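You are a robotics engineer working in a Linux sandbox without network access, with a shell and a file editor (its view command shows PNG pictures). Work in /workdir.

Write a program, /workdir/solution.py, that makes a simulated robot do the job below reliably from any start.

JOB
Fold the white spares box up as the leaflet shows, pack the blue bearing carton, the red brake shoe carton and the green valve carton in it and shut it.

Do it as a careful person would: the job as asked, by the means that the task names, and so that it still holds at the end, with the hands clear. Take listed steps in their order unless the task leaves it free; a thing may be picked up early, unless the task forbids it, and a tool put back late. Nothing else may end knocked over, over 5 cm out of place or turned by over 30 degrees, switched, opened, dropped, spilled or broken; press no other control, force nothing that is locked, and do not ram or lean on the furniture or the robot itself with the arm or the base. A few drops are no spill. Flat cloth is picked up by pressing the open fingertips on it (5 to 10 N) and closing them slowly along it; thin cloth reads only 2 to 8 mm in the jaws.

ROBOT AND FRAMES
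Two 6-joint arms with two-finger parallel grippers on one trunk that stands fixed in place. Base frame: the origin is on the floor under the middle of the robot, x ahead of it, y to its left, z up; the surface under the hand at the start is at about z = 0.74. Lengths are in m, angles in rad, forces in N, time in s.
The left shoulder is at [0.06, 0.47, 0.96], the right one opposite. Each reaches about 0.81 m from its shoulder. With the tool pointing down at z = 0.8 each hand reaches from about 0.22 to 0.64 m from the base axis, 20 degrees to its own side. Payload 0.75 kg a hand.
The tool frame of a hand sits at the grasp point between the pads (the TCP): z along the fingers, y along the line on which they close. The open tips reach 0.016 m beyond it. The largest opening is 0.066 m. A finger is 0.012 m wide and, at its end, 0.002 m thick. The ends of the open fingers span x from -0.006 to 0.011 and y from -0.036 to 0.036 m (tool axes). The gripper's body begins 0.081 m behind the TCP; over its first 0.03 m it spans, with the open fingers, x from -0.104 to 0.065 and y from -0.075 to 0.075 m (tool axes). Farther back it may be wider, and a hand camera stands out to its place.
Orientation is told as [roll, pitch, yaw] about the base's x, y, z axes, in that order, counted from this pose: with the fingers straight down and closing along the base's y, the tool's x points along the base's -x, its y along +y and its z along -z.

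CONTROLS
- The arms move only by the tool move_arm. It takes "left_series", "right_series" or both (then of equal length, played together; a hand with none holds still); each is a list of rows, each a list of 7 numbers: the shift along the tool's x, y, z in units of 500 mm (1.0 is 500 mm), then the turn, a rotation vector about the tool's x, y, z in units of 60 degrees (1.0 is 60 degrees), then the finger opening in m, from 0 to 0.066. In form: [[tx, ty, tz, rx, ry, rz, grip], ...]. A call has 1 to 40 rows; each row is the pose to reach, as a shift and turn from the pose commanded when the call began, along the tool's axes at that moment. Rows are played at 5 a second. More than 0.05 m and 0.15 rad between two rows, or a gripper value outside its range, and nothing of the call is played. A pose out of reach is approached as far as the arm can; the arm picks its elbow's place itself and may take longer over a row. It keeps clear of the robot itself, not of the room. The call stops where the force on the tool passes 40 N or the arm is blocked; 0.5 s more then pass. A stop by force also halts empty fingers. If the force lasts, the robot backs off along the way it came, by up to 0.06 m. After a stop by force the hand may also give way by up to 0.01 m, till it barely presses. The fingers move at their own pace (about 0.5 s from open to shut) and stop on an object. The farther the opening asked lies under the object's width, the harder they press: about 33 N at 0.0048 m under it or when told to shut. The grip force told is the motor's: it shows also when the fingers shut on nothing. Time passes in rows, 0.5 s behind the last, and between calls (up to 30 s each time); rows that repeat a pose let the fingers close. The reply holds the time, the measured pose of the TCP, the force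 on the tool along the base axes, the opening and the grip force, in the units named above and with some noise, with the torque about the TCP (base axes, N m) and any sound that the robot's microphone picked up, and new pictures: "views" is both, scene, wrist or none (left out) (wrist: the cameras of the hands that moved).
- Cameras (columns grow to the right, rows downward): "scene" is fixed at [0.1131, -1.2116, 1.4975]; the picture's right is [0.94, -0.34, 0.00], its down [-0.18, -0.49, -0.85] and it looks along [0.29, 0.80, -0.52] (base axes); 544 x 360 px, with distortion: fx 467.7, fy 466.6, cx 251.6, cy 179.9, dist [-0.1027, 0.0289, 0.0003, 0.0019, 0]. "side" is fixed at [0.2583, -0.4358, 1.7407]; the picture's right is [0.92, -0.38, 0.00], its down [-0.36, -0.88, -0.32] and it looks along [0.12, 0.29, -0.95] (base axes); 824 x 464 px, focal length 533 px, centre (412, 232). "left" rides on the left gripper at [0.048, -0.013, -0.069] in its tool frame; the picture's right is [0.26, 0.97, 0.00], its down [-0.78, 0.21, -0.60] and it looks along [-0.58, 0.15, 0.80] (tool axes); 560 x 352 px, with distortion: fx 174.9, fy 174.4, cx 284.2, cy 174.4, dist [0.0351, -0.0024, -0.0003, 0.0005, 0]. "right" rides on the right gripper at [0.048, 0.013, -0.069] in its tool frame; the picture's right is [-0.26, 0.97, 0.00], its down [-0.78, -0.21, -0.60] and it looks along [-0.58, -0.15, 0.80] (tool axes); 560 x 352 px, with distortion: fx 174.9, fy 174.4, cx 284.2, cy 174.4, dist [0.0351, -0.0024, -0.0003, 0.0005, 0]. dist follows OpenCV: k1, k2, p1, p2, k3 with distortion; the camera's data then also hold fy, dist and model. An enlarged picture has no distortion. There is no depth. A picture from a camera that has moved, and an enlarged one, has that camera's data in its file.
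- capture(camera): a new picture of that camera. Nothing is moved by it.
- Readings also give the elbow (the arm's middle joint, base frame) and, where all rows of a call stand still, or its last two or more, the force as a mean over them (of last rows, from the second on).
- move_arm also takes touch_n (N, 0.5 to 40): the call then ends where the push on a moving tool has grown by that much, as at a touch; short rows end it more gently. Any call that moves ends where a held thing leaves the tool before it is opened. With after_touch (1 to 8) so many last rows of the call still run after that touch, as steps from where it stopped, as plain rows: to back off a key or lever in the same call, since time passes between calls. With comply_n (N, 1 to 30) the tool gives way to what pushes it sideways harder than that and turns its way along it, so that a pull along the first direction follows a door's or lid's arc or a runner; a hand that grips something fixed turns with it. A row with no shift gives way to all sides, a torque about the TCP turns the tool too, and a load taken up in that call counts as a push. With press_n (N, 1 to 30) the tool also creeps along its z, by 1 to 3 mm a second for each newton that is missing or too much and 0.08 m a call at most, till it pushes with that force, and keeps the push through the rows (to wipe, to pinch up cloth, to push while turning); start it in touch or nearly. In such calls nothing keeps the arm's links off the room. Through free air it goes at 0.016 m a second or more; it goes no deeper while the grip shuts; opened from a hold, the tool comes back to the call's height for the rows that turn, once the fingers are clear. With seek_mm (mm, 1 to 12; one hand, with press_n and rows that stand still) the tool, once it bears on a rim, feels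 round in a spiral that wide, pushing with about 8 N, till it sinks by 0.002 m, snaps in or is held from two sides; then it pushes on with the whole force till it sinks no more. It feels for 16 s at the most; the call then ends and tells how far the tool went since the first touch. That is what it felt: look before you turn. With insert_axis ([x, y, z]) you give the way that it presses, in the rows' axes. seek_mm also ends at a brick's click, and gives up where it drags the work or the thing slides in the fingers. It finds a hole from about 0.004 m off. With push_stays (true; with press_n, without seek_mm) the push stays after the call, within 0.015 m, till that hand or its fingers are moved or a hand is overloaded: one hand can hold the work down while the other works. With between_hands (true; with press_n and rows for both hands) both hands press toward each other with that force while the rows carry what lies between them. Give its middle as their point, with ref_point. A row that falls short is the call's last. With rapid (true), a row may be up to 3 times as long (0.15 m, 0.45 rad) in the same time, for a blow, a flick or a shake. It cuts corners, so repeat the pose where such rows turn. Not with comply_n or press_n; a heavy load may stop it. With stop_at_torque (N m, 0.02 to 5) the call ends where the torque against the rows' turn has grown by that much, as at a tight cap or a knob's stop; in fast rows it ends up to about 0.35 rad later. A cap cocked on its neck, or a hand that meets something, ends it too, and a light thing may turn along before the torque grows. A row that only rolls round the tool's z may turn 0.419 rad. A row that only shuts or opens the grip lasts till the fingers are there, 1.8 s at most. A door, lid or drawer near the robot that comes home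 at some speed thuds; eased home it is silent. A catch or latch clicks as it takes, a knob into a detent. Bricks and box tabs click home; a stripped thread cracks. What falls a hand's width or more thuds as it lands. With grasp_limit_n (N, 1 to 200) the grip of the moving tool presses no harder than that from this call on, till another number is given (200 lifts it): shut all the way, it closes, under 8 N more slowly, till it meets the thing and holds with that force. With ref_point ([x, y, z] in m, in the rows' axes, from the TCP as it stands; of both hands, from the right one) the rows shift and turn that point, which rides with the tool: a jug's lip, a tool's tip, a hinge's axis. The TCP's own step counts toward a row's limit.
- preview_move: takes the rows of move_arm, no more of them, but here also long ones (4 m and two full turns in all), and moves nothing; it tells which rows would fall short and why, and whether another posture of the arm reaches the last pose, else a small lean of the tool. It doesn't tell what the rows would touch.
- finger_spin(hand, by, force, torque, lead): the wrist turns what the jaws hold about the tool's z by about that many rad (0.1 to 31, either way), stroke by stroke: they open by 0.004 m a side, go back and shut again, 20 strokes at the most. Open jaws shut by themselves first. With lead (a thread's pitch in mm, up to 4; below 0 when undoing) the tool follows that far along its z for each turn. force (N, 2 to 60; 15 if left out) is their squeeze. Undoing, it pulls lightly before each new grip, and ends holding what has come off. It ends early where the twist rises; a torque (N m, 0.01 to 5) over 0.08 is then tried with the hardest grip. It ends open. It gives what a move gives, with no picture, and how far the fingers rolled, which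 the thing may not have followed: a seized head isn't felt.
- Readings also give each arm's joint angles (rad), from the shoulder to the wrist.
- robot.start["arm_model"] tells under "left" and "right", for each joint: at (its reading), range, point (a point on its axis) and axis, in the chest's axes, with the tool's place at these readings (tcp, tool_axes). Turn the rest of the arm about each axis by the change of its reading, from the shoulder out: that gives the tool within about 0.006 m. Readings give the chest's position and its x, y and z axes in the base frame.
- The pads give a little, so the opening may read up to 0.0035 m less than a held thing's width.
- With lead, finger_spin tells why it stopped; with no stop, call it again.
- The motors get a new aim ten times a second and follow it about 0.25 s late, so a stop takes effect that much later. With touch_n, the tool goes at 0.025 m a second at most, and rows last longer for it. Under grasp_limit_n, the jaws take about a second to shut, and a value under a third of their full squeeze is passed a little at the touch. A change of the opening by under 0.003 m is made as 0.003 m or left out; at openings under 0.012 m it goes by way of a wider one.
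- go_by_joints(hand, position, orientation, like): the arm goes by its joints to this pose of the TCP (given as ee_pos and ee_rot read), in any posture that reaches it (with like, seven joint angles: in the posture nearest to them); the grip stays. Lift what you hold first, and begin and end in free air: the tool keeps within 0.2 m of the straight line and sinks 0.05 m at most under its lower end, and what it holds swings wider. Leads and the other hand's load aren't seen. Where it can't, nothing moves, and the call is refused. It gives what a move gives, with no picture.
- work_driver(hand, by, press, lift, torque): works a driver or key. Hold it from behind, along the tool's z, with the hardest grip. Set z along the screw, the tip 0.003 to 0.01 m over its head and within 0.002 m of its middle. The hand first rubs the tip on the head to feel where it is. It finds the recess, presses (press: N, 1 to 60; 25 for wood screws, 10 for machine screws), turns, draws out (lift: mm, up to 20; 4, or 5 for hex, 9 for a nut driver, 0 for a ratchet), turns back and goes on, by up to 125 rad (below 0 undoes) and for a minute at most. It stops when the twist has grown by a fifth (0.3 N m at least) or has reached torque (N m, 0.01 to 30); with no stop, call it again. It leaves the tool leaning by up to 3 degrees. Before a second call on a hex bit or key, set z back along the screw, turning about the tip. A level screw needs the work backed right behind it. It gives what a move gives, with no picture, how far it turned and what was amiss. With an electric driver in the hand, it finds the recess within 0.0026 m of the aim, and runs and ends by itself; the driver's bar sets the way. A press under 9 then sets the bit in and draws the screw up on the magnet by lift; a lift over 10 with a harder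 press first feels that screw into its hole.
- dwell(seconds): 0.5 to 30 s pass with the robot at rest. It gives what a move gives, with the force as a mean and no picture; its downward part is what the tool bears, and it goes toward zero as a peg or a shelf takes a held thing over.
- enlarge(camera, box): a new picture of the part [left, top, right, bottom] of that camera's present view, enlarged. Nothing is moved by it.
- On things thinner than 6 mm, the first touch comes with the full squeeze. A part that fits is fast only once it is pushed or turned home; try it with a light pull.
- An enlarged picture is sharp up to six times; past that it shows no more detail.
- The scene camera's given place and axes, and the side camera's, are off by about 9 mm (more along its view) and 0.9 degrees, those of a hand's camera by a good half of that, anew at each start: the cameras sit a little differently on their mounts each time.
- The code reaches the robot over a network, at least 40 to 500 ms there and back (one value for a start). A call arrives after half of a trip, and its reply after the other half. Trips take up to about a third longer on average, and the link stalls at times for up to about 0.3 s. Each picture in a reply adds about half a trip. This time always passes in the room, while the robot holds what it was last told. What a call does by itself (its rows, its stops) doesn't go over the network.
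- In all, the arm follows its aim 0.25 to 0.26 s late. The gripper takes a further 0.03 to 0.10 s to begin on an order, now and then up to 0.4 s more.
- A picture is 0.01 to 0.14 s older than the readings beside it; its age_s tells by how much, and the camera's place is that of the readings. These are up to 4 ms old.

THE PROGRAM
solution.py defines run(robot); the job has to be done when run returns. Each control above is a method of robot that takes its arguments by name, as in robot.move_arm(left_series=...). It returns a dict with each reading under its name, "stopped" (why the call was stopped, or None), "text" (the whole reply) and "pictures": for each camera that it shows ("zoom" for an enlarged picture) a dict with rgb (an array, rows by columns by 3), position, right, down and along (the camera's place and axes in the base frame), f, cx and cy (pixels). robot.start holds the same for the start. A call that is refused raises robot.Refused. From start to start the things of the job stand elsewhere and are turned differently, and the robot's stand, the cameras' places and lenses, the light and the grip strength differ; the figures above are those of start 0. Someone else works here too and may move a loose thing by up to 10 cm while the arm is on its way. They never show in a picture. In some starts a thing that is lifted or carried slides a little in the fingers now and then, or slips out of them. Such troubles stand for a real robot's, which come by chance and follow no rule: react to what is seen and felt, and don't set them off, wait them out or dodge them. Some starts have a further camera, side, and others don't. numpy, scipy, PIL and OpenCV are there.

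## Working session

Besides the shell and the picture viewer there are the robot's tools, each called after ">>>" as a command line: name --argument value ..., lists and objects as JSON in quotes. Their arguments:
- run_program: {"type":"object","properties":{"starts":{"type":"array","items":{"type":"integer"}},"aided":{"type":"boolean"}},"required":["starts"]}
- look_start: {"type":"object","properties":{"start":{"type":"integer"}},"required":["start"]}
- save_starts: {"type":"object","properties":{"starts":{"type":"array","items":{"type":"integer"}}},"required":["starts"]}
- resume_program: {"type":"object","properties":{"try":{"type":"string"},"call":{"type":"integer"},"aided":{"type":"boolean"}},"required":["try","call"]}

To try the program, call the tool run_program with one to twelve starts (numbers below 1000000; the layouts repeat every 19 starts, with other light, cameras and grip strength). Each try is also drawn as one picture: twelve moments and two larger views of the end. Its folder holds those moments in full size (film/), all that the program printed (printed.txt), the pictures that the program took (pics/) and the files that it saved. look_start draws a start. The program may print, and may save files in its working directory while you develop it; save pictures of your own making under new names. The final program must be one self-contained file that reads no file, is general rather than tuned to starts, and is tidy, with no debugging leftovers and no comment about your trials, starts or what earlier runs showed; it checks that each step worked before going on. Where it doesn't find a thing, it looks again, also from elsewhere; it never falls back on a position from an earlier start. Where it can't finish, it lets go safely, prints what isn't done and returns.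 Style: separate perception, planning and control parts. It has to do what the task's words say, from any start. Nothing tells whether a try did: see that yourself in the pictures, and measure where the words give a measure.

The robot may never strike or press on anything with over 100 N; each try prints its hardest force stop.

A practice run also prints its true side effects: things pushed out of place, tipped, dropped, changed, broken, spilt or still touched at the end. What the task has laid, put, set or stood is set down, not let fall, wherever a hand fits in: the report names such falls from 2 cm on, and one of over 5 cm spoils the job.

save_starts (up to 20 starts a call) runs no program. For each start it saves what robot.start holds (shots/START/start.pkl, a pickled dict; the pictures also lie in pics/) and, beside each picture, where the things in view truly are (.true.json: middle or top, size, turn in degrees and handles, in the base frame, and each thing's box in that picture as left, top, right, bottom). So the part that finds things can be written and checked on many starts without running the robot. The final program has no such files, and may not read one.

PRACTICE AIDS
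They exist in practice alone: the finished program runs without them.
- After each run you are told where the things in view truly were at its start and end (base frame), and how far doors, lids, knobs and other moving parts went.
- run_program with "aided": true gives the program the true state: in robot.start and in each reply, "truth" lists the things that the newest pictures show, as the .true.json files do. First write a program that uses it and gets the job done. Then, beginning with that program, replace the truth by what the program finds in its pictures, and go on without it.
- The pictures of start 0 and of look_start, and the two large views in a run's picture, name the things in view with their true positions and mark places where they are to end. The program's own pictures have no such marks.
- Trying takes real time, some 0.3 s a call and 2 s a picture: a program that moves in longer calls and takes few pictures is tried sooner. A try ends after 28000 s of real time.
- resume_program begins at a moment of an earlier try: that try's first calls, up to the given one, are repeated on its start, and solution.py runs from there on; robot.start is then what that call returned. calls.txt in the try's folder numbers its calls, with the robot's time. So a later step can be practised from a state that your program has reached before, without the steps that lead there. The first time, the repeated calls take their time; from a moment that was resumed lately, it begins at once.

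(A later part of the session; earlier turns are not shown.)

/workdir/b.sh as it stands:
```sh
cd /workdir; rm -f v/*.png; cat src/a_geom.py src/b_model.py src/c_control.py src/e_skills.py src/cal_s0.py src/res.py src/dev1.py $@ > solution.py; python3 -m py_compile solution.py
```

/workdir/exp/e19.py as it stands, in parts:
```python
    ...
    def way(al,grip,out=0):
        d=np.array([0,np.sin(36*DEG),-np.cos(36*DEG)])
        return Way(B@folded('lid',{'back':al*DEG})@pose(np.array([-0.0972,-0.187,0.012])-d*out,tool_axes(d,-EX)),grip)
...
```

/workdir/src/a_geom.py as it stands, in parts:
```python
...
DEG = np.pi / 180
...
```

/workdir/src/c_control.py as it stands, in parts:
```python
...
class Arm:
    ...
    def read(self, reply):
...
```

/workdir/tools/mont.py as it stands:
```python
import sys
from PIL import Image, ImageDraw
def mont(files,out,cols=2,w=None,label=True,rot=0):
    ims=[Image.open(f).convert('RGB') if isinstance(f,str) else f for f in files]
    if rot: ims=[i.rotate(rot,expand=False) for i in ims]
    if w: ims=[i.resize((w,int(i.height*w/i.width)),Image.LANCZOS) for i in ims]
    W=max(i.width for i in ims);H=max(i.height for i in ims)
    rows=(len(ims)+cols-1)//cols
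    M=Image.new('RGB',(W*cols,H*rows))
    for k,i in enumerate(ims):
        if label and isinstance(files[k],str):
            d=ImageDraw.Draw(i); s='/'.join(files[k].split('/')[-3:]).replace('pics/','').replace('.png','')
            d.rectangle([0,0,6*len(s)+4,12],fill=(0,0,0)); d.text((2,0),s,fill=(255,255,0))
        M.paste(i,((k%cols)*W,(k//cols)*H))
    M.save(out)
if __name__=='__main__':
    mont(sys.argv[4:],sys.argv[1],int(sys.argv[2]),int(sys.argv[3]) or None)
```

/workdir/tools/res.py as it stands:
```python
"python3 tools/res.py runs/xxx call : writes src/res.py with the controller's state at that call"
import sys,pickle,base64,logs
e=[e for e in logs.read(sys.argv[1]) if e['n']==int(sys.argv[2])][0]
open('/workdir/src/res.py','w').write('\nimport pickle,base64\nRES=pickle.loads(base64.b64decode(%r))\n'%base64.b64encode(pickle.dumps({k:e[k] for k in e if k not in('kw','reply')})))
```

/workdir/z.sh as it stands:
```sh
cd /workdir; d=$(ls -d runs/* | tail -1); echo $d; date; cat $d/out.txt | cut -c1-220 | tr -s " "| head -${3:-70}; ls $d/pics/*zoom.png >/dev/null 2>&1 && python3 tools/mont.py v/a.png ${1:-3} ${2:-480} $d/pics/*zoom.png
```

```bash
cd /workdir && cat src/e_skills.py src/dev1.py src/res.py
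```

```text
# ======================================================================================
# Skills
# ======================================================================================

SETTING_TIME = 4.0
CLEAR = 0.10


class Folder:
    """Raises a panel that lies flat on the table, with one hand.

    One fingertip pins the card just inside the crease while the other bites the panel's edge, and the hand
    tips over. Once the edge stays high enough the panel is taken between the pads and bent past upright.
    Points are (outward, up) from the crease.
    """

    PIN = np.array([0.0, 0.0, -17.0])
    BITE_N = 12
    LEVEL = -2.4 * DEG
    TIPPED = 44 * DEG
    RAISED = 19 * DEG
    TAKEN = 80 * DEG
    ROOT = 15 * MM
    AWAY = (-0.01, 0.04)

    def __init__(self, rig, box, name, aside=0.0, hand="right"):
        self.rig, self.arm, self.box = rig, rig.arms[hand], box
        self.name, self.aside, self.length = name, aside, PANELS[name].length
        self.inset = min(8 * MM, (OPEN - self.length) / 2)
        self.wide = self.length + 2 * self.inset
        self.crease = box.pose @ PANELS[name].frame(aside)

    def go(self, ways, **options):
        return self.rig.move(**{self.arm.name: ways}, **options)

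    def look(self):
        self.box.look(self.arm.name)
        self.crease = self.box.pose @ PANELS[self.name].frame(self.aside)

    def way(self, inner, tilt, span, grip=None, push=(0, 0, 0)):
        """Waypoint with the inner fingertip at this point and the outer one `span` from it."""
        closing = np.array([np.cos(tilt), 0, np.sin(tilt)])
        middle = apply(self.crease, np.array([inner[0], 0, inner[1]]) + closing * span / 2)
        axes = self.crease[:3, :3]
        tip = pose(middle, self.arm.grasp_axes(axes @ cross(EY, closing), axes @ closing))
        return Way(tip, span if grip is None else grip, push)

    def clasp(self, angle, grip, root):
        """Waypoint with the pads on both faces of the panel, which stands at this angle."""
        return self.way(root * ray(angle), angle - 90 * DEG, 0, grip)

    def hover(self, height=0.05):
        return self.way((-self.inset, height), self.LEVEL, self.wide)

    def reach(self):
        """How far outward of the crease the edge stands."""
        return self.length * np.cos(self.box.angles[self.name])

    def bite(self, least=0.0, hold=0.0):
        def pin(tilt):
            return np.array([0, CARD / 2]) - self.inset * ray(tilt if self.inset < 0 else 0)

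        span = self.inset + self.reach()
        self.go([self.hover(0.02), self.hover(3 * MM), self.way(pin(0), self.LEVEL, self.wide, None, self.PIN)], step=0.008)
        self.go([self.way(pin(0), self.LEVEL, span, max(least, span - 10 * MM), self.PIN)] * 3, grasp_limit_n=self.BITE_N)
        span = self.arm.opening
        self.go([self.way(pin(tilt), tilt, span - max(self.inset, 0) * (1 - np.cos(tilt)), max(least, span - 12 * MM), self.PIN)
                 for tilt in np.linspace(0, self.TIPPED, 8)])
        if hold:
            self.rig.wait(hold)
        tilt = np.arcsin(self.arm.wanted[:3, 2] @ self.crease[:3, 0])
        self.go([self.way(pin(tilt) + [0, 3 * MM], tilt, self.arm.opening, self.arm.opening + 4 * MM)] +
                [self.way(pin(tilt) + [0, 5 * MM], tilt, span) for span in np.linspace(self.arm.opening, OPEN, 4)[1:]] +
                [self.way(pin(tilt) + self.AWAY, tilt, OPEN), self.hover()], grasp_limit_n=200)

    def lift(self):
        self.rig.approach(right=[self.hover(CLEAR), self.hover()])
        for _ in range(7):
            self.look()
            if self.box.angles[self.name] > self.RAISED:
                return
            self.bite()
        raise Trouble(f"the {self.name} does not come up")

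    def take(self):
        """Close the jaws so that the edge stays put on the outer pad while the inner fingertip levers the panel up."""
        angle = min(self.box.angles[self.name], self.TAKEN)
        depth = min(self.length * np.sin(angle) - MM, self.length - self.ROOT)
        along, closing = ray(self.TAKEN), ray(self.TAKEN - 90 * DEG)

        def way(span, grip, above=0.0):
            edge = self.length * ray(self.TAKEN - np.arctan2(span, depth))
            return self.way(edge + (above - depth) * along - span * closing, self.TAKEN - 90 * DEG, span, grip)

        span = depth * np.tan(self.TAKEN - angle)
        self.go([way(span, span + 14 * MM, depth + 5 * MM), way(span, span + 14 * MM)], step=0.01)
        self.go([way(span, span + CARD)] + [way(s, 0) for s in np.linspace(span, 0, 4)[1:]] + [way(0, 0)])
        self.root = self.length - depth
        self.go([way(0, 0)] * 2, grasp_limit_n=199)
        if self.arm.squeeze < 25:
            self.go([way(0, self.arm.opening + 3 * MM), way(0, 0), way(0, 0)])

    def sweep(self, first, last):
        return [self.clasp(angle, 0, self.root) for angle in np.linspace(first, last, int(abs(last - first) / (6 * DEG)) + 2)]

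    def bend(self, hold=SETTING_TIME):
        angle = np.pi - np.arctan2(0.082, self.root + 0.097)
        self.go(self.sweep(self.TAKEN, angle))
        if hold:
            self.rig.wait(hold)
        rest = max(self.TAKEN, rest_angle(angle, hold))
        self.go(self.sweep(angle, rest) + [self.clasp(rest, 0.04, self.root)] * 2 + [self.clasp(rest, 0.04, CLEAR)])

    def carry(self, goal):
        """Take the box by this standing wall and slide it to the goal."""
        up = 88 * DEG
        self.rig.approach(right=[self.clasp(up, 0.04, root) for root in (CLEAR, 0.075)])
        self.look()
        self.go([self.clasp(up, grip, self.ROOT) for grip in (0.04, 0, 0)], step=0.015)
        self.crease = goal @ PANELS[self.name].frame(self.aside)
        self.go([self.clasp(up, grip, self.ROOT) for grip in (0, 0, 0, 0.04, 0.04)] + [self.clasp(up, 0.04, CLEAR)],
                step=0.02)


class Roller(Folder):
    """Raises the front wall, at whose rim the inner wall stands up, and rolls that over the ears."""

    AWAY = (-0.045, 0.06)

    def __init__(self, rig, box):
        super().__init__(rig, box, "front")
        self.length += PANELS["top"].length + CARD / 2
        self.wide = OPEN
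        self.inset = -7 * MM

    def hover(self, height=0.095):
        return super().hover(height)

    def lift(self):
        self.rig.approach(right=[self.hover(0.11), self.hover()])
        for _ in range(4):
            self.look()
            angle = self.box.angles["front"]
            if angle > 44 * DEG:
                return
            lean = angle + self.box.angles["top"] + self.box.angles["inner"]
            rim = self.reach() + PANELS["inner"].length * max(np.cos(lean), 0)
            self.inset = min(4 * MM, OPEN - rim)
            self.go([self.way((rim + 8 * MM - OPEN, height), self.LEVEL, OPEN) for height in (0.095, 0.03)])
            self.bite(43 * MM, SETTING_TIME)


class Locker(Folder):
    def straddle(self, front, top, inner, tilt, slack=0.0, above=0.0):
        """Waypoint with one fingertip on the inner wall and the other pad on the front wall's rim, at these slopes."""
        front, top, inner, tilt = np.array([front, top, inner, tilt]) * DEG
        rim = PANELS["front"].length * ray(front)
        hinge = rim + PANELS["top"].length * ray(top)
        spot = hinge + 36 * MM * ray(inner) + (CARD / 2 + above) * ray(inner - 90 * DEG)
        return self.way(spot, tilt, max((rim - spot) @ ray(tilt), (hinge - spot) @ ray(tilt)) + CARD / 2 + slack)

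    def shove(self, front, slack=0.0, span=OPEN):
        """Waypoint with the outer finger on the rim and the other beyond the inner wall."""
        tilt = -30 * DEG
        below = 0.046 * ray(front) + (CARD / 2 + slack) * ray(front - 90 * DEG)
        return self.way(below - span * ray(tilt), tilt, span, push=self.strain(front))

    def strain(self, front):
        """The force that holds the front wall at this angle."""
        return self.crease[:3, :3] @ [-np.sin(front), 0, np.cos(front)] * 7 * (front - self.box.angles["front"])

    def lock(self):
        """Straddle the rim like a clothes peg and press the two walls together."""
        front = self.box.angles["front"]
        self.rig.approach(left=[self.way((0.01, height), -30 * DEG, OPEN) for height in (0.15, 0.12)])
        self.look()
        self.go([self.shove(front, 0.01)], step=0.015)
        self.go([self.shove(a) for a in np.linspace(front, 90 * DEG, 7)])
        self.rig.zoom('scene',[0,75,30],75)
        last = (90, 97, 168, -30, 0)
        for shape in ((90, 100, 185, -24, 0), (90, 105, 205, -16, 0), (90, 115, 225, -10, 0),
                      (90, 135, 245, -5, 0), (90, 160, 260, -3, 0)):
            ways = [self.straddle(*s) for s in np.linspace(last, shape, 4)]
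            self.go([Way(way.tip, way.grip, self.strain(90 * DEG)) for way in ways], step=0.008)
            last = shape
            if shape[2] in (205, 245): self.rig.zoom('scene',[0,75,30],75)
        self.go([Way(self.arm.wanted, 0)] * 3)
        self.rig.zoom('scene',[0,75,30],75)
        self.go([Way(self.arm.wanted, 0, -10 * EZ)] * 3)


def fold_ear(rig, box, name):
    """Take an ear between the pads from above and turn it about its crease."""
    ear = PANELS[name]
    side = PANELS[ear.parent]

    def way(angle, grip, height=30 * MM, lean=87 * DEG):
        tip = side.crease + side.outward * height + ear.outward * (abs(ear.crease[1]) + 46 * MM)
        axes = tool_axes(-side.outward, -EZ * ear.outward[1])
        return Way(box.pose @ folded(name, {ear.parent: lean, name: angle * DEG}) @ pose(tip, axes), grip)

    rig.approach(right=[way(80, 0.04, CLEAR), way(0, 0.04, CLEAR), way(0, 0.04, 0.07)])
    box.look("right")
    lean = box.angles[ear.parent]
    rig.move(right=[way(0, 0.04, 0.06, lean)] + [way(0, grip, lean=lean) for grip in (0.04, 0, 0)] +
             [way(angle, 0) for angle in range(0, 155, 7)], step=0.015)
    rig.wait(SETTING_TIME)
    rig.move(right=[way(angle, 0) for angle in range(154, 89, -8)] + [way(90, 0), way(90, 0.03), way(90, 0.03), way(90, 0.03, CLEAR)])


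def stand(arm, point, tilt, push=0.0, grip=0.0, across=None):
    """Waypoint for fingertips on a point, leaning toward the arm's shoulder and pressing down."""
    outward = unit((point - arm.chain.points[0]) * [1, 1, 0])
    if across is not None:
        outward = unit(outward - across * (outward @ across))
    axes = arm.grasp_axes(outward * np.sin(tilt) - EZ * np.cos(tilt), cross(EZ, outward))
    return Way(pose(point + EZ * 4.5 * MM * np.sin(tilt), axes), grip, -EZ * push)


def slide_blank(rig, box, goal):
    """Drag the flat blank over the table under the fingertips of both hands."""
    spots = {"left": ((0, 0.166), 35 * DEG), "right": ((0, -0.110), 10 * DEG)}

    def ways(frame, *stations):
        return {hand: [stand(rig.arms[hand], apply(frame, [*spot, height]), tilt, push) for height, push in stations]
                for hand, (spot, tilt) in spots.items()}

    rig.approach(**ways(box, (0.15, 0), (0.025, 0), (CARD, 0)))
    rig.move(**ways(box, (0, 10)))
    first, last = ways(box, (0, 10)), ways(goal, (0, 10))
    for hand in HANDS:
        travel = (last[hand][0].tip - first[hand][0].tip)[:3, 3]
        for way in first[hand] + last[hand]:
            way.push += 3.0 * travel / max(np.linalg.norm(travel), 5 * MM)
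    rig.move(**{hand: first[hand] + last[hand] for hand in HANDS}, step=0.025)
    rig.move(**ways(goal, (0, 0), (0.03, 0)))

import pickle,builtins
np.set_printoptions(suppress=True,linewidth=200)
def print(*a,**k):
    with open('out.txt','a') as f: builtins.print(*a,**k,file=f)
LOG=[]
NAMES={'right back ear':'near back ear','right side':'near side','back wall':'back','right lid wing':'near wing','right front ear':'near front ear','lid':'lid','front wall':'front','left back ear':'far back ear','left side':'far side','left lid wing':'far wing','left front ear':'far front ear','inner wall':'inner','wall top':'top','lid flap':'flap'}
short=lambda n: ''.join(w[0] for w in n.split()) if ' ' in n else n
class Dev(Rig):
    def __init__(s,robot,cal=None):
        if 'arm_model' not in robot.start: robot.start['arm_model']=RES.get('AM',AM)
        Rig.__init__(s,robot); s.n=0; s.ang={}; s.B=np.eye(4); s.shown={}; s.things={}; s.cams=CAMS
        for h in cal or {}: s.arms[h].chain.errors=np.array(cal[h][0]); s.arms[h].chain.tip=np.array(cal[h][1])
        if robot.start['time']>0:
            s.n=RES['n']; s.ang=RES.get('ang',{}); s.B=RES.get('B',s.B)
            for h,a in s.arms.items(): e=RES['arms'][h]; a.aim=e['aim']; a.wanted_q=e['wq']; a.sense=e['sense']; a.push=e['push']; a.grip=e['grip']; a.trims=e.get('trims',3)
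        s.truth(robot.start)
    def truth(s,r):
        T=r.get('truth') or []; A=[];W=[];b=None
        for t in T:
            s.things[t['name']]=t
            if t['name']=='white spares box': b=t; A.append(0); W.append(complex(*t['centre'][:2]))
            elif t['name'][17:] in NAMES: s.ang[NAMES[t['name'][17:]]]=t['now']*DEG
        PV={'back wall':-81.5j,'front wall':81.5j,'right side':-101.5,'left side':101.5}
        for t in T:
            if t['name'][17:] in PV: A.append(PV[t['name'][17:]]*MM); W.append(complex(*t['pivot'][:2]))
        if b:
            A=np.array(A);W=np.array(W); y0=(b['yaw']-180)*DEG
            yaw=wrap(y0+np.clip(wrap(np.angle(((W-W.mean())*np.conj(A-A.mean())).sum())-y0),-.5*DEG,.5*DEG)*(len(A)>2)); c=W.mean()-A.mean()*np.exp(1j*yaw)
            s.B=pose([c.real,c.imag,0.74],rot(EZ*yaw)); s.bs='box %.3f %.3f %.1f'%(c.real,c.imag,yaw/DEG)+(' tilt %s'%b['tilt'] if b['tilt'] else '')
    def call(s,name,**kw):
        r=Rig.call(s,name,**kw); s.n+=1; s.truth(r); o=[]
        for h,a in s.arms.items():
            if h+'_series' in kw:
                Bi=inverse(s.B); f=lambda v:'(%s)'%' '.join('%.0f'%x for x in v)
                o+=[h[0]+f((Bi@a.tip)[:3,3]*1000),'e'+f(Bi[:3,:3]@(a.tip-a.wanted)[:3,3]*1000),'g%.1f/%.0f'%(a.opening*1000,a.squeeze)]
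        if getattr(s,'bs',0)!=s.shown.get('box'): o.append(s.bs); s.shown['box']=s.bs
        for k,v in s.ang.items():
            if abs(v-s.shown.get(k,0))>0.9*DEG: o.append('%s %.0f'%(short(k),v/DEG)); s.shown[k]=v
        if r.get('stopped'): o.append('STOP '+r['stopped'][11:90])
        o+=[k+str(r[k]) for k in r if 'out of reach' in k]+[l for l in r.get('text','').split('\n') if 'sound' in l or 'heard' in l or 'click' in l]
        if o: print(s.n,'t%.0f'%s.reply['time'],*o)
        LOG.append(dict(n=s.n,name=name,kw=kw,ang=dict(s.ang),B=s.B,AM=s.robot.start['arm_model'],arms={h:dict(aim=a.aim,wq=a.wanted_q,q=a.q,sense=a.sense,push=a.push,grip=a.grip,trims=a.trims) for h,a in s.arms.items()},reply={k:v for k,v in r.items() if k!='pictures'}))
        with open('log.pkl','ab') as f: pickle.dump(LOG[-1],f)
        return r
    def zoom(s,cam,p,half):
        c=s.cams[cam]; d=apply(s.B,np.array(p)*MM)-c['position']; z=d@c['along']; x=d@c['right']/z; y=d@c['down']/z
        k=c.get('dist',[0,0]); r2=x*x+y*y; m=1+k[0]*r2+k[1]*r2*r2
        u=c['cx']+c['f']*x*m; v=c['cy']+c['f']*y*m; h=c['f']*half*MM/z
        return s.call('enlarge',camera=cam,box=[float(t) for t in (u-h*1.5,v-h,u+h*1.5,v+h)])
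class TBox:
    def __init__(s,b): s.b=b; s.sync()
    def sync(s): s.pose=s.b.B.copy(); s.angles={n:s.b.ang.get(n,0.0) for n in PANELS}
    def look(s,hand): s.b.call('capture',camera=hand); s.sync()

import pickle,base64
RES=pickle.loads(base64.b64decode(b'gASVEA0AAAAAAAB9lCiMAW6US+yMBG5hbWWUjAdjYXB0dXJllIwDYW5nlH2UKIwNbmVhciBiYWNrIGVhcpRHP/ivmZA1T5GMCW5lYXIgc2lkZZRHP/jTWB159MuMBGJhY2uUR79cmHEDt2H1jAluZWFyIHdpbmeURz/4LuuTpJZXjA5uZWFyIGZyb250IGVhcpRHP/kFYuNAdbaMA2xpZJRHP1yYcQO3YfWMBWZyb250lEc/+P48xv+H3owFaW5uZXKURz/7OiWbSduFjAN0b3CURz/2uy3WdEZfjAxmYXIgYmFjayBlYXKURz/4veXItytBjA1mYXIgZnJvbnQgZWFylEc/+QVi40B1towIZmFyIHdpbmeURz/3SigLhttIjAhmYXIgc2lkZZRHP/jMMgE5BvKMBGZsYXCURz/3beaYy4CDdYwBQpSMFm51bXB5Ll9jb3JlLm11bHRpYXJyYXmUjAxfcmVjb25zdHJ1Y3SUk5SMBW51bXB5lIwHbmRhcnJheZSTlEsAhZRDAWKUh5RSlChLAUsESwSGlGgYjAVkdHlwZZSTlIwCZjiUiYiHlFKUKEsDjAE8lE5OTkr/////Sv////9LAHSUYolDgIqv9ZfA/u8/5dyJKwvfkT8AAAAAAAAAAG5GQgarYdo/5dyJKwvfkb+Kr/WXwP7vPwAAAAAAAAAAtIM0bsoQsL8AAAAAAAAAAAAAAAAAAAAAAAAAAAAA8D+uR+F6FK7nPwAAAAAAAAAAAAAAAAAAAAAAAAAAAAAAAAAAAAAAAPA/lHSUYowCQU2UfZQojARsZWZ0lH2UKIwCYXSUXZQoRz/suU2UB4lhRz/PE2pAD7qIRwAAAAAAAAAARz/2vJ7sv7FbRz9T/Q0GeMAFRz/37SiM5wOwRz/slvqC6H0sZYwFcmFuZ2WUXZQoXZQoR8AIb0SRKYiQR0AIb0SRKYiQZV2UKEe//QrQPZqVQkc/84w0waisXGVdlChHAAAAAAAAAABHAAAAAAAAAABlXZQoRz+h37k4m1IAR0AI2oBJZntfZV2UKEfACG9EkSmIkEdACG9EkSmIkGVdlChHv/1SVGCqZMNHQAGXxvvSc9ZlXZQoR8AIb0SRKYiQR0AIb0SRKYiQZWWMBXBvaW50lF2UKF2UKEc/rrhR64UeuEc/3hR64UeuFEe/qJN0vGp++mVdlChHP664UeuFHrhHP94UeuFHrhRHAAAAAAAAAABlXZQoRz+uuFHrhR64Rz/eFHrhR64URwAAAAAAAAAAZV2UKEc/wgxJul41P0c/15Pdl/Yra0c/0bi6xxDLKWVdlChHP9D5CWu5jH5HP8s5wOvt+kRHP9CH/LkjopxlXZQoRz/U8nuy/sVtRz/BRGc4HX2/Rz/P3ztkWhysZV2UKEc/1N0vGp++d0c/wW8AaNuLrEc/wnhsImgJ1WVljARheGlzlF2UKF2UKEcAAAAAAAAAAEcAAAAAAAAAAEe/8AAAAAAAAGVdlChHP+kEgW8AaNxHP+PztkWhysFHAAAAAAAAAABlXZQoRwAAAAAAAAAARwAAAAAAAAAARwAAAAAAAAAAZV2UKEc/6QSBbwBo3Ec/4/O2RaHKwUcAAAAAAAAAAGVdlChHv+Pdl/YrauhHP+jopx3mmtRHP7fIS13MY/FlXZQoRz/pBIFvAGjcRz/j9If8uSOjR79TqSowVTJhZV2UKEc/iF8G9pRGdEe/ip++dsi0OUc/7/5ckdFOPGVljAZzbGlkZXOUXZQoiYmJiYmJiWWMA3RjcJRdlChHP9TMzMzMzM1HP8GZmZmZmZpHP6k92X9itq5ljAl0b29sX2F4ZXOUXZQoXZQoR7/v/y5I6KceRz9qNuLrHEMtRz+Gu5jH4oJBZV2UKEc/awiaAnUlRkc/7/8uSOinHkc/imtQsPJ7s2VdlChHv4a7mMfigkFHP4qfvnbItDlHv+//Lkjopx5lZXWMBXJpZ2h0lH2UKGgtXZQoRz/nKUmlZX+3Rz/HgIhQm/nGRwAAAAAAAAAARz/30UO/cnE3Rz9j/Q0GeMAFRz/3w7T2FnIyRz/nATqSowVTZWgvXZQoXZQoR8AIb0SRKYiQR0AIb0SRKYiQZV2UKEe//QrQPZqVQkc/84w0waisXGVdl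ChHAAAAAAAAAABHAAAAAAAAAABlXZQoRz+h37k4m1IAR0AI2oBJZntfZV2UKEfACG9EkSmIkEdACG9EkSmIkGVdlChHv/1SVGCqZMNHQAGXxvvSc9ZlXZQoR8AIb0SRKYiQR0AIb0SRKYiQZWVoOF2UKF2UKEc/rrhR64UeuEe/3hR64UeuFEe/qJN0vGp++mVdlChHP664UeuFHrhHv94UeuFHrhRHAAAAAAAAAABlXZQoRz+uuFHrhR64R7/eFHrhR64URwAAAAAAAAAAZV2UKEc/wowVTJhfB0e/2UYKpkwvg0c/0i6xxDLKWGVdlChHP9LQ5WBBiTdHv9DYRNATqSpHP9DiGWUr08NlXZQoRz/XlyR0U47zR7/JQSBbwBo3Rz/QPJ7sv7FbZV2UKEc/136Q/5ckdEe/yV6eGwiaAkc/wxJul41P32VlaEFdlChdlChHAAAAAAAAAABHAAAAAAAAAABHP/AAAAAAAABlXZQoR7/lML4N7SiNRz/n+kP+XJHRRwAAAAAAAAAAZV2UKEcAAAAAAAAAAEcAAAAAAAAAAEcAAAAAAAAAAGVdlChHv+Uwvg3tKI1HP+f6Q/5ckdFHAAAAAAAAAABlXZQoRz/n2yLQ5WBCRz/lFOO801qGR7+57sv7FbV0ZV2UKEe/5S8an752yUc/5/vnbItDlkc/ZHrhR64Ue2VdlChHv4vaURnOB19Hv4HRTjvNNahHv+//Lkjopx5lZWhKXZQoiYmJiYmJiWVoTF2UKEc/12rn1WbPQke/yXjU/fO2Rkc/q6XjU/fO2WVoTl2UKF2UKEe/7/8uSOinHke/bk92X9itrEc/ijbi6xxDLWVdlChHv2/y5I6Kcd5HP/AAAAAAAABHv4HRTjvNNahlXZQoR7+KNuLrHEMtR7+B0U47zTWoR7/v/y5I6KceZWV1dYwEYXJtc5R9lCiMBGxlZnSUfZQojANhaW2UaBdoGksAhZRoHIeUUpQoSwFLBEsEhpRoJIlDgKQ6L0FAcua/bzC4BkKL5j8y/EfUqqK7P2UXzx9xutQ/0N7ifnMO5j/ublJXubDmP3ftvX63CsO/AUlkTTYOyj9UOfYUdjbHvx/PFB2TqZ6/tOhVP250779x/wnxFWTwPwAAAAAAAAAAAAAAAAAAAAAAAAAAAAAAAAAAAAAAAPA/lHSUYowCd3GUaBdoGksAhZRoHIeUUpQoSwFLBoWUaCGMAmY4lImIh5RSlChLA2glTk5OSv////9K/////0sAdJRiiUMwKg+sVYTQ6D90EMgIAqSmv7zGGOMkMfw/IuBHjyNknT+DPMa1nu3zP10U02ESRoe/lHSUYowBcZRoF2gaSwCFlGgch5RSlChLAUsGhZRoJIlDMORkajgioOg/Euzg0qGSsr+ChD1qr5H8P97EI1gT0qI/xfVvCMTb8z85PGWwV5OIv5R0lGKMBXNlbnNllGgXaBpLAIWUaByHlFKUKEsBSwaFlGiGiUMwAAAAAAAA8L8AAAAAAADwvwAAAAAAAPA/AAAAAAAA8D8AAAAAAADwPwAAAAAAAPC/lHSUYowEcHVzaJRoF2gaSwCFlGgch5RSlChLAUsDhZRoJIlDGAAAAAAAAAAAAAAAAAAAAAAAAAAAAAAAAJR0lGKMBGdyaXCURwAAAAAAAAAAjAV0cmltc5RLAHWMBXJpZ2h0lH2UKGh4aBdoGksAhZRoHIeUUpQoSwFLBEsEhpRoJIlDgHQkkMIp9e+/Mu64TjDEoT81IOkHo22jP/WXx+YyeNk/4fTa+coIpD/8VmjZcrvvP9UPYXCIfr8/mbUTIrjK1r8yUZ55ehShv0YOYu8s1b8/14n2UtO777/aiGsRS8/rPwAAAAAAAAAAAAAAAAAAAAAAAAAAAAAAAAAAAAAAAPA/lHSUYmh/aBdoGksAhZRoHIeUUpQoSwFLBoWUaIaJQzCe36vEqAXRPzE2UK9j4cQ/KwkdrcqhAEBubzmBMv/CP5A1+cSNaus/rCL9nwloyj+UdJRiaIpoF2gaSwCFlGgch5RSlChLAUsGhZRoJIlDMDdaqw/Cb9E/bOt8Ip4bxT9zIdO+45UAQFnd0XBDesM/sRQq5RB76z+Yd9k8gsDKP5R0lGJokWgXaBpLAIWUaByHlFKUKEsBSwaFlGiGiUMwAAAAAAAA8L8AAAAAAADwvwAAAAAAAPC/AAAAAAAA8L8AAAAAAADwPwAAAAAAAPA/lHSUYmiYaBdoGksAhZRoHIeUUpQoSwFLA4WUaCSJQxgAAAAAAAAAAAAAAAAAAAAAAAAAAAAAAACUdJRiaJ9HP6R64UeuFHtooEsFdXV1Lg=='))
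```

```bash
cd /workdir && cat exp/e14.py exp/e16.py exp/e18.py exp/e19.py; cat tools/mock.py tools/res.py
```

```text
def run(robot):
    b=Dev(robot,CAL); GOAL=pose([0.41,-0.235,0.74])
    for k in range(3):
        B=b.B; b.B=GOAL; slide_blank(b,B,GOAL)
        g=pose_gap(GOAL,b.B)
        if np.linalg.norm(g[:3])<0.008 and abs(g[5])<3*DEG: break
    b.move(left=[stand(b.arms['left'],apply(b.B,[0,0.3,0.15]),35*DEG)])
    box=TBox(b)
    for name in ('near side','far side'):
        f=Folder(b,box,name,-0.03); f.lift(); f.take(); f.bend(15)
    L=b.arms['left']
    for side,X in (('far',-0.03),('near',0.06)):
        box.look('right'); B=box.pose
        w=lambda h,p: stand(L,apply(B,[X,0.166,h]),36*DEG,p,0.055)
        b.approach(left=[w(0.03,0),w(CARD,0)]); b.move(left=[w(0,15)])
        for end in ('front','back')[::1 if side=='far' else -1]: fold_ear(b,box,f'{side} {end} ear')
        b.move(left=[w(0,0),w(0.03,0)])
    b.move(left=[stand(L,apply(B,[0,0.45,0.25]),15*DEG)])
    f=Folder(b,box,'inner'); f.lift(); f.take(); f.bend(); Roller(b,box).lift()
    Folder(b,box,'far side',-0.01).carry(pose([0.365,-0.09,0.74],rot(EZ*14*DEG)))
    box.look('right'); B=box.pose
    w=lambda h,p: Way(B@pose([0.04,-0.115,h],tool_axes([0,0.35,-1],-EX)),0.06,-EZ*p)
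    b.approach(right=[w(0.1,0),w(0.03,0),w(CARD,0)]); b.move(right=[w(CARD,22)])
    f=Locker(b,box,'front',0.04,'left')
    b.approach(left=[f.way((0.01, height), -30 * DEG, OPEN) for height in (0.15, 0.12)]); f.look()
    f.go([f.shove(box.angles['front'], 0.01)], step=0.015)
    lock(b)
def lock(b):
    box=TBox(b); L=b.arms['left']; R=b.arms['right']; B=box.pose
    w=lambda h,p: Way(B@pose([0.04,-0.115,h],tool_axes([0,0.35,-1],-EX)),0.06,-EZ*p)
    f=Locker(b,box,'front',0.04,'left')
    F=90*DEG
    front=box.angles['front']
    f.go([f.shove(a) for a in np.linspace(front, F, 7)],views='wrist')
    def peg(y,z,tilt,span,inward,down,under=0):
        return f.way(np.array([y,z])*MM-span*MM*ray(tilt*DEG),tilt*DEG,span*MM,(span-under)*MM,push=-f.crease[:3,0]*inward-EZ*down)
    last=(1.4,46,-30,66,4.7,0,0)
    for k,shape in enumerate([(1.4,46,-30,50,4.0,0,0),(1.4,44,-3,43,2,4,0),(1.4,26,-2,33,1.5,10,0),(1.4,14,-1,20,1.5,10,0),(1.4,6,0,9.6,2,5,0)]):
        f.go([peg(*s) for s in np.linspace(last,shape,6)[1:]],step=0.008); last=shape; print('   ',L.force)
    b.wait(2); print(L.opening,L.squeeze)
    b.move(right=[w(CARD,0),w(0.1,0)]); box.look('left'); B=box.pose
    p=lambda h,p,y=0.077: Way(B@pose([-0.075,y,h],tool_axes([0.1,0,-1],-EX)),0,-EZ*p)
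    b.approach(right=[p(0.09,0,-0.08),p(0.08,0),p(0.075,0),p(0.06,0)])
    for F in (10,16,22,28,34):
        b.move(right=[p(0.056,F)]*2); print('   ',R.force,L.opening,L.squeeze)
    b.wait(3)
    b.zoom('scene',[0,75,40],70)
    b.move(right=[p(0.06,0),p(0.075,0),p(0.1,0,-0.1)])
    f.go([peg(8,6,0,25,0,0)]*3)
    f.go([peg(15,6,0,66,0,0)]*3)
    b.zoom('scene',[0,75,40],70)
def run(robot): lock(Dev(robot,CAL))
def run(robot):
    b=Dev(robot,CAL); box=TBox(b); L=b.arms['left']; R=b.arms['right']
    b.move(left=[Way(pose(EZ*0.1)@L.wanted,OPEN),stand(L,np.array([0.33,0.2,1.0]),10*DEG)])
    Folder(b,box,'far side',-0.01).carry(pose([0.41,-0.075,0.74]))
    box.look('right')
    for name,a in (('near wing',0.0),('far wing',0.0),('flap',-0.02)):
        f=Folder(b,box,name,a); f.lift(); f.take(); f.bend(8)
    box.look('right'); B=box.pose
    def way(al,grip,out=0):
        d=np.array([0,np.sin(36*DEG),-np.cos(36*DEG)])
        T=pose(np.array([-0.0972,-0.187,0.010])-d*out,tool_axes(d,-EX))
        return Way(B@folded('lid',{'back':al*0.45*DEG,'lid':al*0.55*DEG})@T,grip)
    b.approach(right=[way(0,0.03,0.1),way(0,0.03,0.06),way(0,0.03)])
    b.move(right=[way(0,0)]*3); b.zoom('scene',[-50,-200,60],140)
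    for a in (0,50): b.move(right=[way(x,0) for x in range(a,a+51,5)],views='wrist')
    b.wait(4); b.zoom('scene',[0,-100,80],160)
    b.move(right=[way(x,0) for x in range(100,54,-5)]+[way(55,0.03)]*3+[way(55,0.03,0.08)],views='scene')
def run(robot):
    b=Dev(robot,CAL); box=TBox(b); L=b.arms['left']; R=b.arms['right']
    Folder(b,box,'far side',-0.01).carry(pose([0.385,-0.085,0.74],rot(EZ*10*DEG)))
    box.look('right')
    f=Folder(b,box,'front',0.03,'left'); peg=lambda z,g:f.way((-0.0034,z),0,0,g)
    b.approach(left=[peg(0.12,0.04),peg(0.07,0.04),peg(0.02,0.04)]); f.go([peg(0.02,0)]*4)
    box.look('right'); B=box.pose
    def way(al,grip,out=0):
        d=np.array([0,np.sin(36*DEG),-np.cos(36*DEG)])
        return Way(B@folded('lid',{'back':al*DEG})@pose(np.array([-0.0972,-0.187,0.012])-d*out,tool_axes(d,-EX)),grip)
    b.approach(right=[way(0,0.03,0.12),way(0,0.03,0.06),way(0,0.03)])
    b.move(right=[way(0,0)]*3+[way(x,0) for x in range(0,76,5)],views='wrist'); b.wait(4)
    b.move(right=[way(x,0) for x in range(75,44,-5)]+[way(45,0.03)]*3+[way(45,0.03,0.08)],views='scene')
    r=Folder(b,box,'back',0.0)
    b.approach(right=[r.way((0.2,0.22),-30*DEG,0),r.way((0.2,0.12),-65*DEG,0),r.way((0.18,0.1),-65*DEG,0)])
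    r.go([r.way((0.06,0.1),-65*DEG,0),r.way((0.00135,0.1),-50*DEG,0)],step=0.012,views='scene')
    def lid(lam,push=0):
        lam*=DEG; t=-50*DEG+lam/18
        P=0.0534*ray(90*DEG)+0.045*ray(90*DEG+lam)+CARD/2*ray(lam)
        return r.way(P,t,(CARD/2-P[0])/np.cos(t),push=-r.crease[:3,:3]@[np.cos(lam),0,np.sin(lam)]*push)
    r.go([lid(a,3) for a in (0,5,10)]); b.zoom('scene',[0,0,100],150)
    f.go([f.way((0.00135-s,z),0,s) for s,z in((0.02,0.02),(0.025,0.02),(0.025,0.048))]+[f.way(np.array([0.00135,0.048])-0.025*ray(t*DEG),t*DEG,0.025) for t in range(0,-51,-10)],step=0.01,views='scene')
    r.go([lid(a,3) for a in range(10,41,5)],views='scene'); b.zoom('scene',[0,0,100],150)
    r.go([lid(a,3) for a in range(40,56,5)])
    f.go([f.way((0.02,0.06),-50*DEG,0),f.way((0.02,0.09),-50*DEG,0)])
    r.go([lid(a,3) for a in range(56,69,4)],views='scene'); b.zoom('scene',[0,0,60],110); b.call('capture',camera='left')
"""kinematic dry run: python3 tools/mock.py [start | runs/xxx call]"""
import sys,pickle,json,glob,os,numpy as np,runpy
G=runpy.run_path('/workdir/solution.py'); globals().update({k:G[k] for k in ('Arm','pose','rot','rotvec','DOWN','HANDS','Chain')})
from scipy.spatial.transform import Rotation as Rot
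G['Arm'].trim=lambda s:0
if 'TBox' in G:
    _bite=G['Folder'].bite
    def bite(s,*a): _bite(s,*a); s.rig.ang[s.name]=s.rig.ang.get(s.name,0)*.7+0.45
    G['Folder'].bite=bite
    _fl=G['Folder'].bend
    def fl(s,*a): _fl(s,*a); s.rig.ang[s.name]=1.48
    G['Folder'].bend=fl
    _carry=G['Folder'].carry
    def carry(s,g): _carry(s,g); s.rig.B=g
    G['Folder'].carry=carry
class Mock:
    class Refused(Exception): pass
    def __init__(s,a):
        if a[0].startswith('runs'):
            d=a[0]; n=int(a[1]); k=d.split('start')[-1].split('_')[0].strip('/')
            st=pickle.load(open('/workdir/shots/%s/start.pkl'%k,'rb'))
            import logs; st.update([e for e in logs.read('/workdir/'+d) if e['n']==n][0]['reply'])
        else:
            st=pickle.load(open('/workdir/shots/%s/start.pkl'%a[0],'rb')); st['truth']=json.load(open('/workdir/shots/%s/pics/000_side.true.json'%a[0]))['things']
        s.start=st; s.now=dict(st,truth=[]); s.arms={h:Arm(h,st) for h in HANDS}
        for h,a in s.arms.items():
            a.chain.tip=np.zeros(3)
            if st['time']>0: a.aim=G['RES']['arms'][h]['aim']
    def move_arm(s,**kw):
        for h in HANDS:
            if h+'_series' not in kw: continue
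            a=s.arms[h]; o=a.aim
            for r in kw[h+'_series']:
                a.aim=o@pose(np.array(r[:3])*.5,rot(np.array(r[3:6])*np.pi/3)); a.q,m=a.chain.solve(a.aim,a.q)
                if m>0.003 or abs(a.q[4])<0.2: print('mock: miss',h,round(m,4),a.q.round(2),round(s.now['time']))
            s.now[h+'_ee_pos']=a.aim[:3,3].tolist(); s.now[h+'_ee_rot']=Rot.from_matrix(a.aim[:3,:3]@DOWN).as_euler('xyz').tolist()
            s.now[h+'_joint angles']=np.insert(a.q,2,0).tolist(); s.now[h+'_opening']=r[6]+(0.006 if kw.get('grasp_limit_n',99)<50 else 0); s.now[h+'_grasp_force']=10; n=len(kw[h+'_series'])
        s.now['time']+=n*.2+.9; s.now['stopped']=None
        return dict(s.now)
    def __getattr__(s,n): return lambda **k: dict(s.now)
os.makedirs('/tmp/mock',exist_ok=True); m=Mock(sys.argv[1:] or ['0']); os.chdir('/tmp/mock'); open('out.txt','w')
try: G['run'](m); print('mock ok',m.now['time']-m.start['time'])
except Exception:
    import traceback,atexit; atexit.register(lambda:(sys.stdout.flush(),os._exit(1))); print(''.join(open('out.txt').readlines()[-3:])); print('\n'.join(l for l in traceback.format_exc().split('\n')[3:] if '^^' not in l))
"python3 tools/res.py runs/xxx call : writes src/res.py with the controller's state at that call"
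import sys,pickle,base64,logs
e=[e for e in logs.read(sys.argv[1]) if e['n']==int(sys.argv[2])][0]
open('/workdir/src/res.py','w').write('\nimport pickle,base64\nRES=pickle.loads(base64.b64decode(%r))\n'%base64.b64encode(pickle.dumps({k:e[k] for k in e if k not in('kw','reply')})))
```

```bash
cd /workdir && sed -i "s/Folder(b,box,'far side',-0.01).carry/Folder(b,box,'near side',-0.01).carry/" exp/e19.py && sh b.sh exp/e19.py && python3 tools/mock.py runs/045_start0 236
```

```text
mock ok 53.60000000000001
```

>>> resume_program --try "045_start0" --call 236 --aided true

```text
start 0: the program ran to its end; ended at 700 s after 28 calls; force stops 0; side effects: none; picture: runs/046_start0/film.png
truly, at the start (base frame, m): white spares box middle [0.474, -0.168, 0.741], turned 163.0 degrees; blue bearing carton middle [0.361, 0.139, 0.749], turned 21.0 degrees; white spares box inside top [0.473, -0.17, 0.743], turned 163.0 degrees; red brake shoe carton middle [0.565, 0.133, 0.749], turned 143.0 degrees; green valve carton middle [0.342, 0.055, 0.749], turned 156.0 degrees; grey hip guide middle [0.385, 0.272, 0.781], turned -90.0 degrees; white spares box right back ear middle [0.32, -0.233, 0.741], turned to 0.0 degrees (shut 90.0, open 0.0); white spares box right side middle [0.352, -0.13, 0.741], turned to 0.0 degrees (shut 90.0, open 0.0); white spares box back wall middle [0.442, -0.272, 0.741], turned to -0.0 degrees (shut 90.0, open 0.0); white spares box right lid wing middle [0.298, -0.338, 0.741], turned to 0.0 degrees (shut 90.0, open 0.0); white spares box right front ear middle [0.383, -0.028, 0.741], turned to -0.0 degrees (shut 90.0, open 0.0); white spares box lid middle [0.412, -0.37, 0.741], turned to 0.0 degrees (shut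 90.0, open 0.0); green foam cell middle [0.36, 0.345, 0.768], turned -88.0 degrees; white spares box front wall middle [0.506, -0.065, 0.741], turned to -0.0 degrees (shut 90.0, open 0.0); grey hip guide middle [0.53, 0.272, 0.781], turned -90.0 degrees; yellow foam cell middle [0.443, 0.345, 0.762], turned -88.0 degrees
truly, at the end (base frame, m): white spares box middle [0.392, -0.09, 0.741], turned -171.0 degrees; blue bearing carton middle [0.361, 0.139, 0.749], turned 21.0 degrees; white spares box inside top [0.392, -0.091, 0.743], turned -171.0 degrees; red brake shoe carton middle [0.565, 0.133, 0.749], turned 143.0 degrees; green valve carton middle [0.342, 0.058, 0.749], turned 158.0 degrees; white spares box back wall middle [0.408, -0.194, 0.753], turned to 25.2 degrees (shut 90.0, open 0.0); white spares box wall top middle [0.379, -0.012, 0.795], turned to 77.2 degrees (shut 90.0, open 0.0); white spares box right back ear middle [0.332, -0.179, 0.769], turned to 88.3 degrees (shut 90.0, open 0.0); white spares box left back ear middle [0.476, -0.156, 0.769], turned to 88.6 degrees (shut 90.0, open 0.0); white spares box front wall middle [0.379, -0.009, 0.768], turned to 89.6 degrees (shut 90.0, open 0.0); white spares box inner wall middle [0.38, -0.016, 0.77], turned to 101.8 degrees (shut 90.0, open 0.0); white spares box right side middle [0.291, -0.105, 0.768], turned to 88.8 degrees (shut 90.0, open 0.0); white spares box left side middle [0.492, -0.074, 0.768], turned to 88.9 degrees (shut 90.0, open 0.0); white spares box lid middle [0.422, -0.287, 0.795], turned to -1.2 degrees (shut 90.0, open 0.0); white spares box right lid wing middle [0.325, -0.297, 0.815], turned to 86.8 degrees (shut 90.0, open 0.0); white spares box left lid wing middle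 [0.52, -0.266, 0.815], turned to 83.3 degrees (shut 90.0, open 0.0)
truly, parts that move: white spares box right back ear turns from 90 (shut) to 0 (open) degrees: 0 at the start, 0 to 88.6 on the way, 88.3 at the end; white spares box right side turns from 90 (shut) to 0 (open) degrees: 0 at the start, 0 to 89 on the way, 88.8 at the end; white spares box back wall turns from 90 (shut) to 0 (open) degrees: -0 at the start, -0.1 to 67.5 on the way, 25.2 at the end; white spares box right lid wing turns from 90 (shut) to 0 (open) degrees: 0 at the start, 0 to 146.3 on the way, 86.8 at the end; white spares box right front ear turns from 90 (shut) to 0 (open) degrees: -0 at the start, -0 to -0 on the way, -0 at the end; white spares box lid turns from 90 (shut) to 0 (open) degrees: 0 at the start, -1.2 to 7.7 on the way, -1.2 at the end; white spares box front wall turns from 90 (shut) to 0 (open) degrees: -0 at the start, -0 to 90.4 on the way, 89.6 at the end; white spares box inner wall turns from 90 (shut) to 0 (open) degrees: 97.4 at the start, 97.4 to 101.8 on the way, 101.8 at the end
```

```bash
cd /workdir && sh z.sh 3 480; cat runs/046_start0/printed.txt | tail -5; ls runs/046_start0/pics
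```

```text
runs/046_start0
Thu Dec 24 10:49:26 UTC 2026
237 t636 r(-103 -12 101) e(2 -2 -1) g39.8/0 box 0.412 -0.063 -0.5 nbe 88 ns 89 nw 87 nfe 90 front 90 inner 98 top 81 fbe 89 ffe 90 fw 83 fs 89 flap 84
238 t638 r(-103 -11 76) e(1 -1 0) g39.8/0
240 t641 r(-101 -13 16) e(1 -3 -0) g1.7/33 box 0.412 -0.063 -0.6
241 t645 r(-104 -13 100) e(1 -1 -1) g39.8/0 box 0.385 -0.084 9.5
243 t648 l(30 77 71) e(0 -1 -0) g40.0/0
244 t651 l(29 80 23) e(-1 2 2) g40.0/0
245 t653 l(30 77 22) e(-1 2 1) g8.4/33 box 0.384 -0.082 9.9 inner 99
247 t656 r(-99 -220 62) e(-1 2 2) g29.7/0
248 t659 r(-95 -185 14) e(2 3 2) g29.7/0 box 0.384 -0.082 9.7
249 t664 r(-96 -101 106) e(2 -2 -0) g1.7/33 box 0.385 -0.082 9.9 tilt 2 back 67 nw 90 lid 8 front 90 inner 100 top 80
250 t669 box 0.385 -0.081 9.7 tilt 1
251 t672 r(-95 -137 163) e(2 -1 0) g29.7/0 box 0.384 -0.082 9.8 back 25 nw 87 lid -1 inner 101
252 t677 r(2 -281 123) e(1 1 2) g0.0/26
253 t679 r(0 -261 101) e(-1 -0 0) g0.0/25 flap 90
254 t683 r(-9 -84 106) e(-2 4 5) g0.0/26 box 0.391 -0.075 9.6 top 79
255 t685 r(-11 -74 96) e(-5 9 2) g12.6/0 box 0.389 -0.077 9.5
257 t690 l(22 74 59) e(-2 1 0) g24.6/0 box 0.390 -0.082 9.3 top 77
258 t693 r(-9 -60 73) e(-4 8 -1) g43.4/0
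260 t695 r(-8 -57 60) e(-3 6 -2) g55.2/0
261 t697 l(21 111 92) e(-2 3 1) g0.0/26 box 0.392 -0.090 8.8
262 t698 r(-7 -49 48) e(-1 3 -2) g61.3/0
282_right.json
282_right.png
286_right.json
286_right.png
289_right.json
289_right.png
293_right.json
293_right.png
296_right.json
296_right.png
298_scene.json
298_scene.png
301_scene.json
301_scene.png
303_zoom.json
303_zoom.png
304_scene.json
304_scene.png
305_scene.json
305_scene.png
306_zoom.json
306_zoom.png
309_scene.json
309_scene.png
310_zoom.json
310_zoom.png
311_left.json
311_left.png
```

View /workdir/v/a.png

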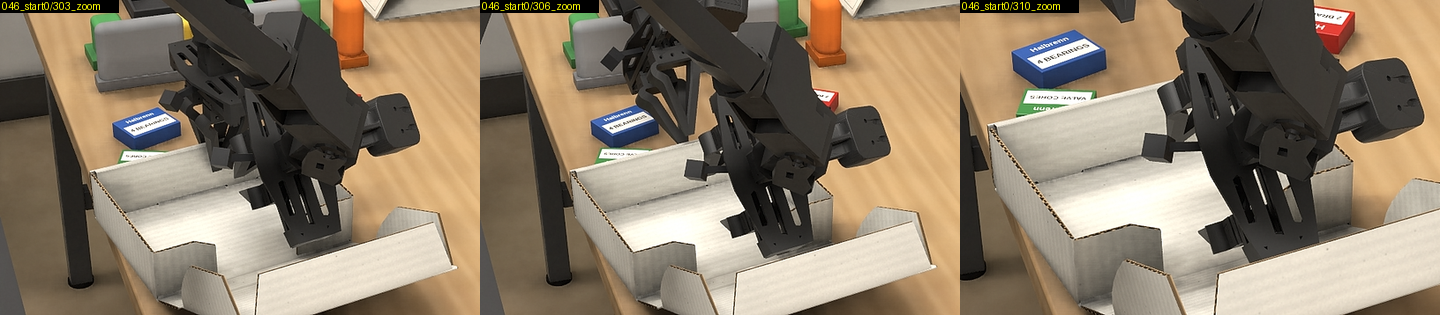

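```bash
cd /workdir && python3 - <<'E'
s=open('exp/e19.py').read()
s=s.replace("range(0,76,5)","range(0,91,5)").replace("range(75,44,-5)","range(90,44,-5)")
s=s.replace("r.way((0.2,0.22),-30*DEG,0),r.way((0.2,0.12),-65*DEG,0),r.way((0.18,0.1),-65*DEG,0)","r.way((0.21,0.22),-30*DEG,0),r.way((0.21,0.1),-65*DEG,0),r.way((0.19,0.07),-65*DEG,0)")
s=s.replace("r.way((0.06,0.1),-65*DEG,0)","r.way((0.08,0.07),-65*DEG,0),r.way((0.04,0.09),-65*DEG,0)")
open('exp/e19.py','w').write(s)
E
sh b.sh exp/e19.py && python3 tools/mock.py runs/045_start0 236
```

```text
mock ok 55.400000000000006
```

>>> resume_program --try "045_start0" --call 236 --aided true

```text
start 0: the program ran to its end; ended at 701 s after 28 calls; force stops 0; side effects: spares lid is still touched; picture: runs/047_start0/film.png
truly, at the start (base frame, m): white spares box middle [0.474, -0.168, 0.741], turned 163.0 degrees; blue bearing carton middle [0.361, 0.139, 0.749], turned 21.0 degrees; white spares box inside top [0.473, -0.17, 0.743], turned 163.0 degrees; red brake shoe carton middle [0.565, 0.133, 0.749], turned 143.0 degrees; green valve carton middle [0.342, 0.055, 0.749], turned 156.0 degrees; grey hip guide middle [0.385, 0.272, 0.781], turned -90.0 degrees; white spares box right back ear middle [0.32, -0.233, 0.741], turned to 0.0 degrees (shut 90.0, open 0.0); white spares box right side middle [0.352, -0.13, 0.741], turned to 0.0 degrees (shut 90.0, open 0.0); white spares box back wall middle [0.442, -0.272, 0.741], turned to -0.0 degrees (shut 90.0, open 0.0); white spares box right lid wing middle [0.298, -0.338, 0.741], turned to 0.0 degrees (shut 90.0, open 0.0); white spares box right front ear middle [0.383, -0.028, 0.741], turned to -0.0 degrees (shut 90.0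, open 0.0); white spares box lid middle [0.412, -0.37, 0.741], turned to 0.0 degrees (shut 90.0, open 0.0); green foam cell middle [0.36, 0.345, 0.768], turned -88.0 degrees; white spares box front wall middle [0.506, -0.065, 0.741], turned to -0.0 degrees (shut 90.0, open 0.0); grey hip guide middle [0.53, 0.272, 0.781], turned -90.0 degrees; yellow foam cell middle [0.443, 0.345, 0.762], turned -88.0 degrees
truly, at the end (base frame, m): white spares box middle [0.387, -0.072, 0.741], turned -174.0 degrees; blue bearing carton middle [0.361, 0.139, 0.749], turned 21.0 degrees; white spares box inside top [0.387, -0.074, 0.743], turned -174.0 degrees; red brake shoe carton middle [0.565, 0.133, 0.749], turned 143.0 degrees; green valve carton middle [0.342, 0.058, 0.749], turned 158.0 degrees; white spares box back wall middle [0.396, -0.153, 0.768], turned to 90.5 degrees (shut 90.0, open 0.0); white spares box lid flap middle [0.38, -0.009, 0.854], turned to 83.6 degrees (shut 90.0, open 0.0); white spares box wall top middle [0.379, 0.006, 0.795], turned to 77.1 degrees (shut 90.0, open 0.0); white spares box lid middle [0.389, -0.087, 0.833], turned to 59.1 degrees (shut 90.0, open 0.0); white spares box left back ear middle [0.468, -0.142, 0.769], turned to 90.4 degrees (shut 90.0, open 0.0); white spares box front wall middle [0.378, 0.009, 0.768], turned to 89.6 degrees (shut 90.0, open 0.0); white spares box inner wall middle [0.379, 0.002, 0.77], turned to 102.0 degrees (shut 90.0, open 0.0); white spares box right back ear middle [0.323, -0.158, 0.769], turned to 90.3 degrees (shut 90.0, open 0.0); white spares box left lid wing middle [0.485, -0.064, 0.817], turned to 86.9 degrees (shut 90.0, open 0.0); white spares box right front ear middle [0.306, -0.002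, 0.769], turned to 89.6 degrees (shut 90.0, open 0.0); white spares box right lid wing middle [0.29, -0.085, 0.817], turned to 86.9 degrees (shut 90.0, open 0.0)
truly, parts that move: white spares box right back ear turns from 90 (shut) to 0 (open) degrees: 0 at the start, 0 to 90.3 on the way, 90.3 at the end; white spares box right side turns from 90 (shut) to 0 (open) degrees: 0 at the start, 0 to 88.9 on the way, 88.8 at the end; white spares box back wall turns from 90 (shut) to 0 (open) degrees: -0 at the start, -0.1 to 90.5 on the way, 90.5 at the end; white spares box right lid wing turns from 90 (shut) to 0 (open) degrees: 0 at the start, 0 to 90.5 on the way, 86.9 at the end; white spares box right front ear turns from 90 (shut) to 0 (open) degrees: -0 at the start, -0 to 89.6 on the way, 89.6 at the end; white spares box lid turns from 90 (shut) to 0 (open) degrees: 0 at the start, -0.3 to 59.1 on the way, 59.1 at the end; white spares box front wall turns from 90 (shut) to 0 (open) degrees: -0 at the start, -0 to 90.4 on the way, 89.6 at the end; white spares box lid flap turns from 90 (shut) to 0 (open) degrees: 83.9 at the start, 83.6 to 83.9 on the way, 83.6 at the end
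```

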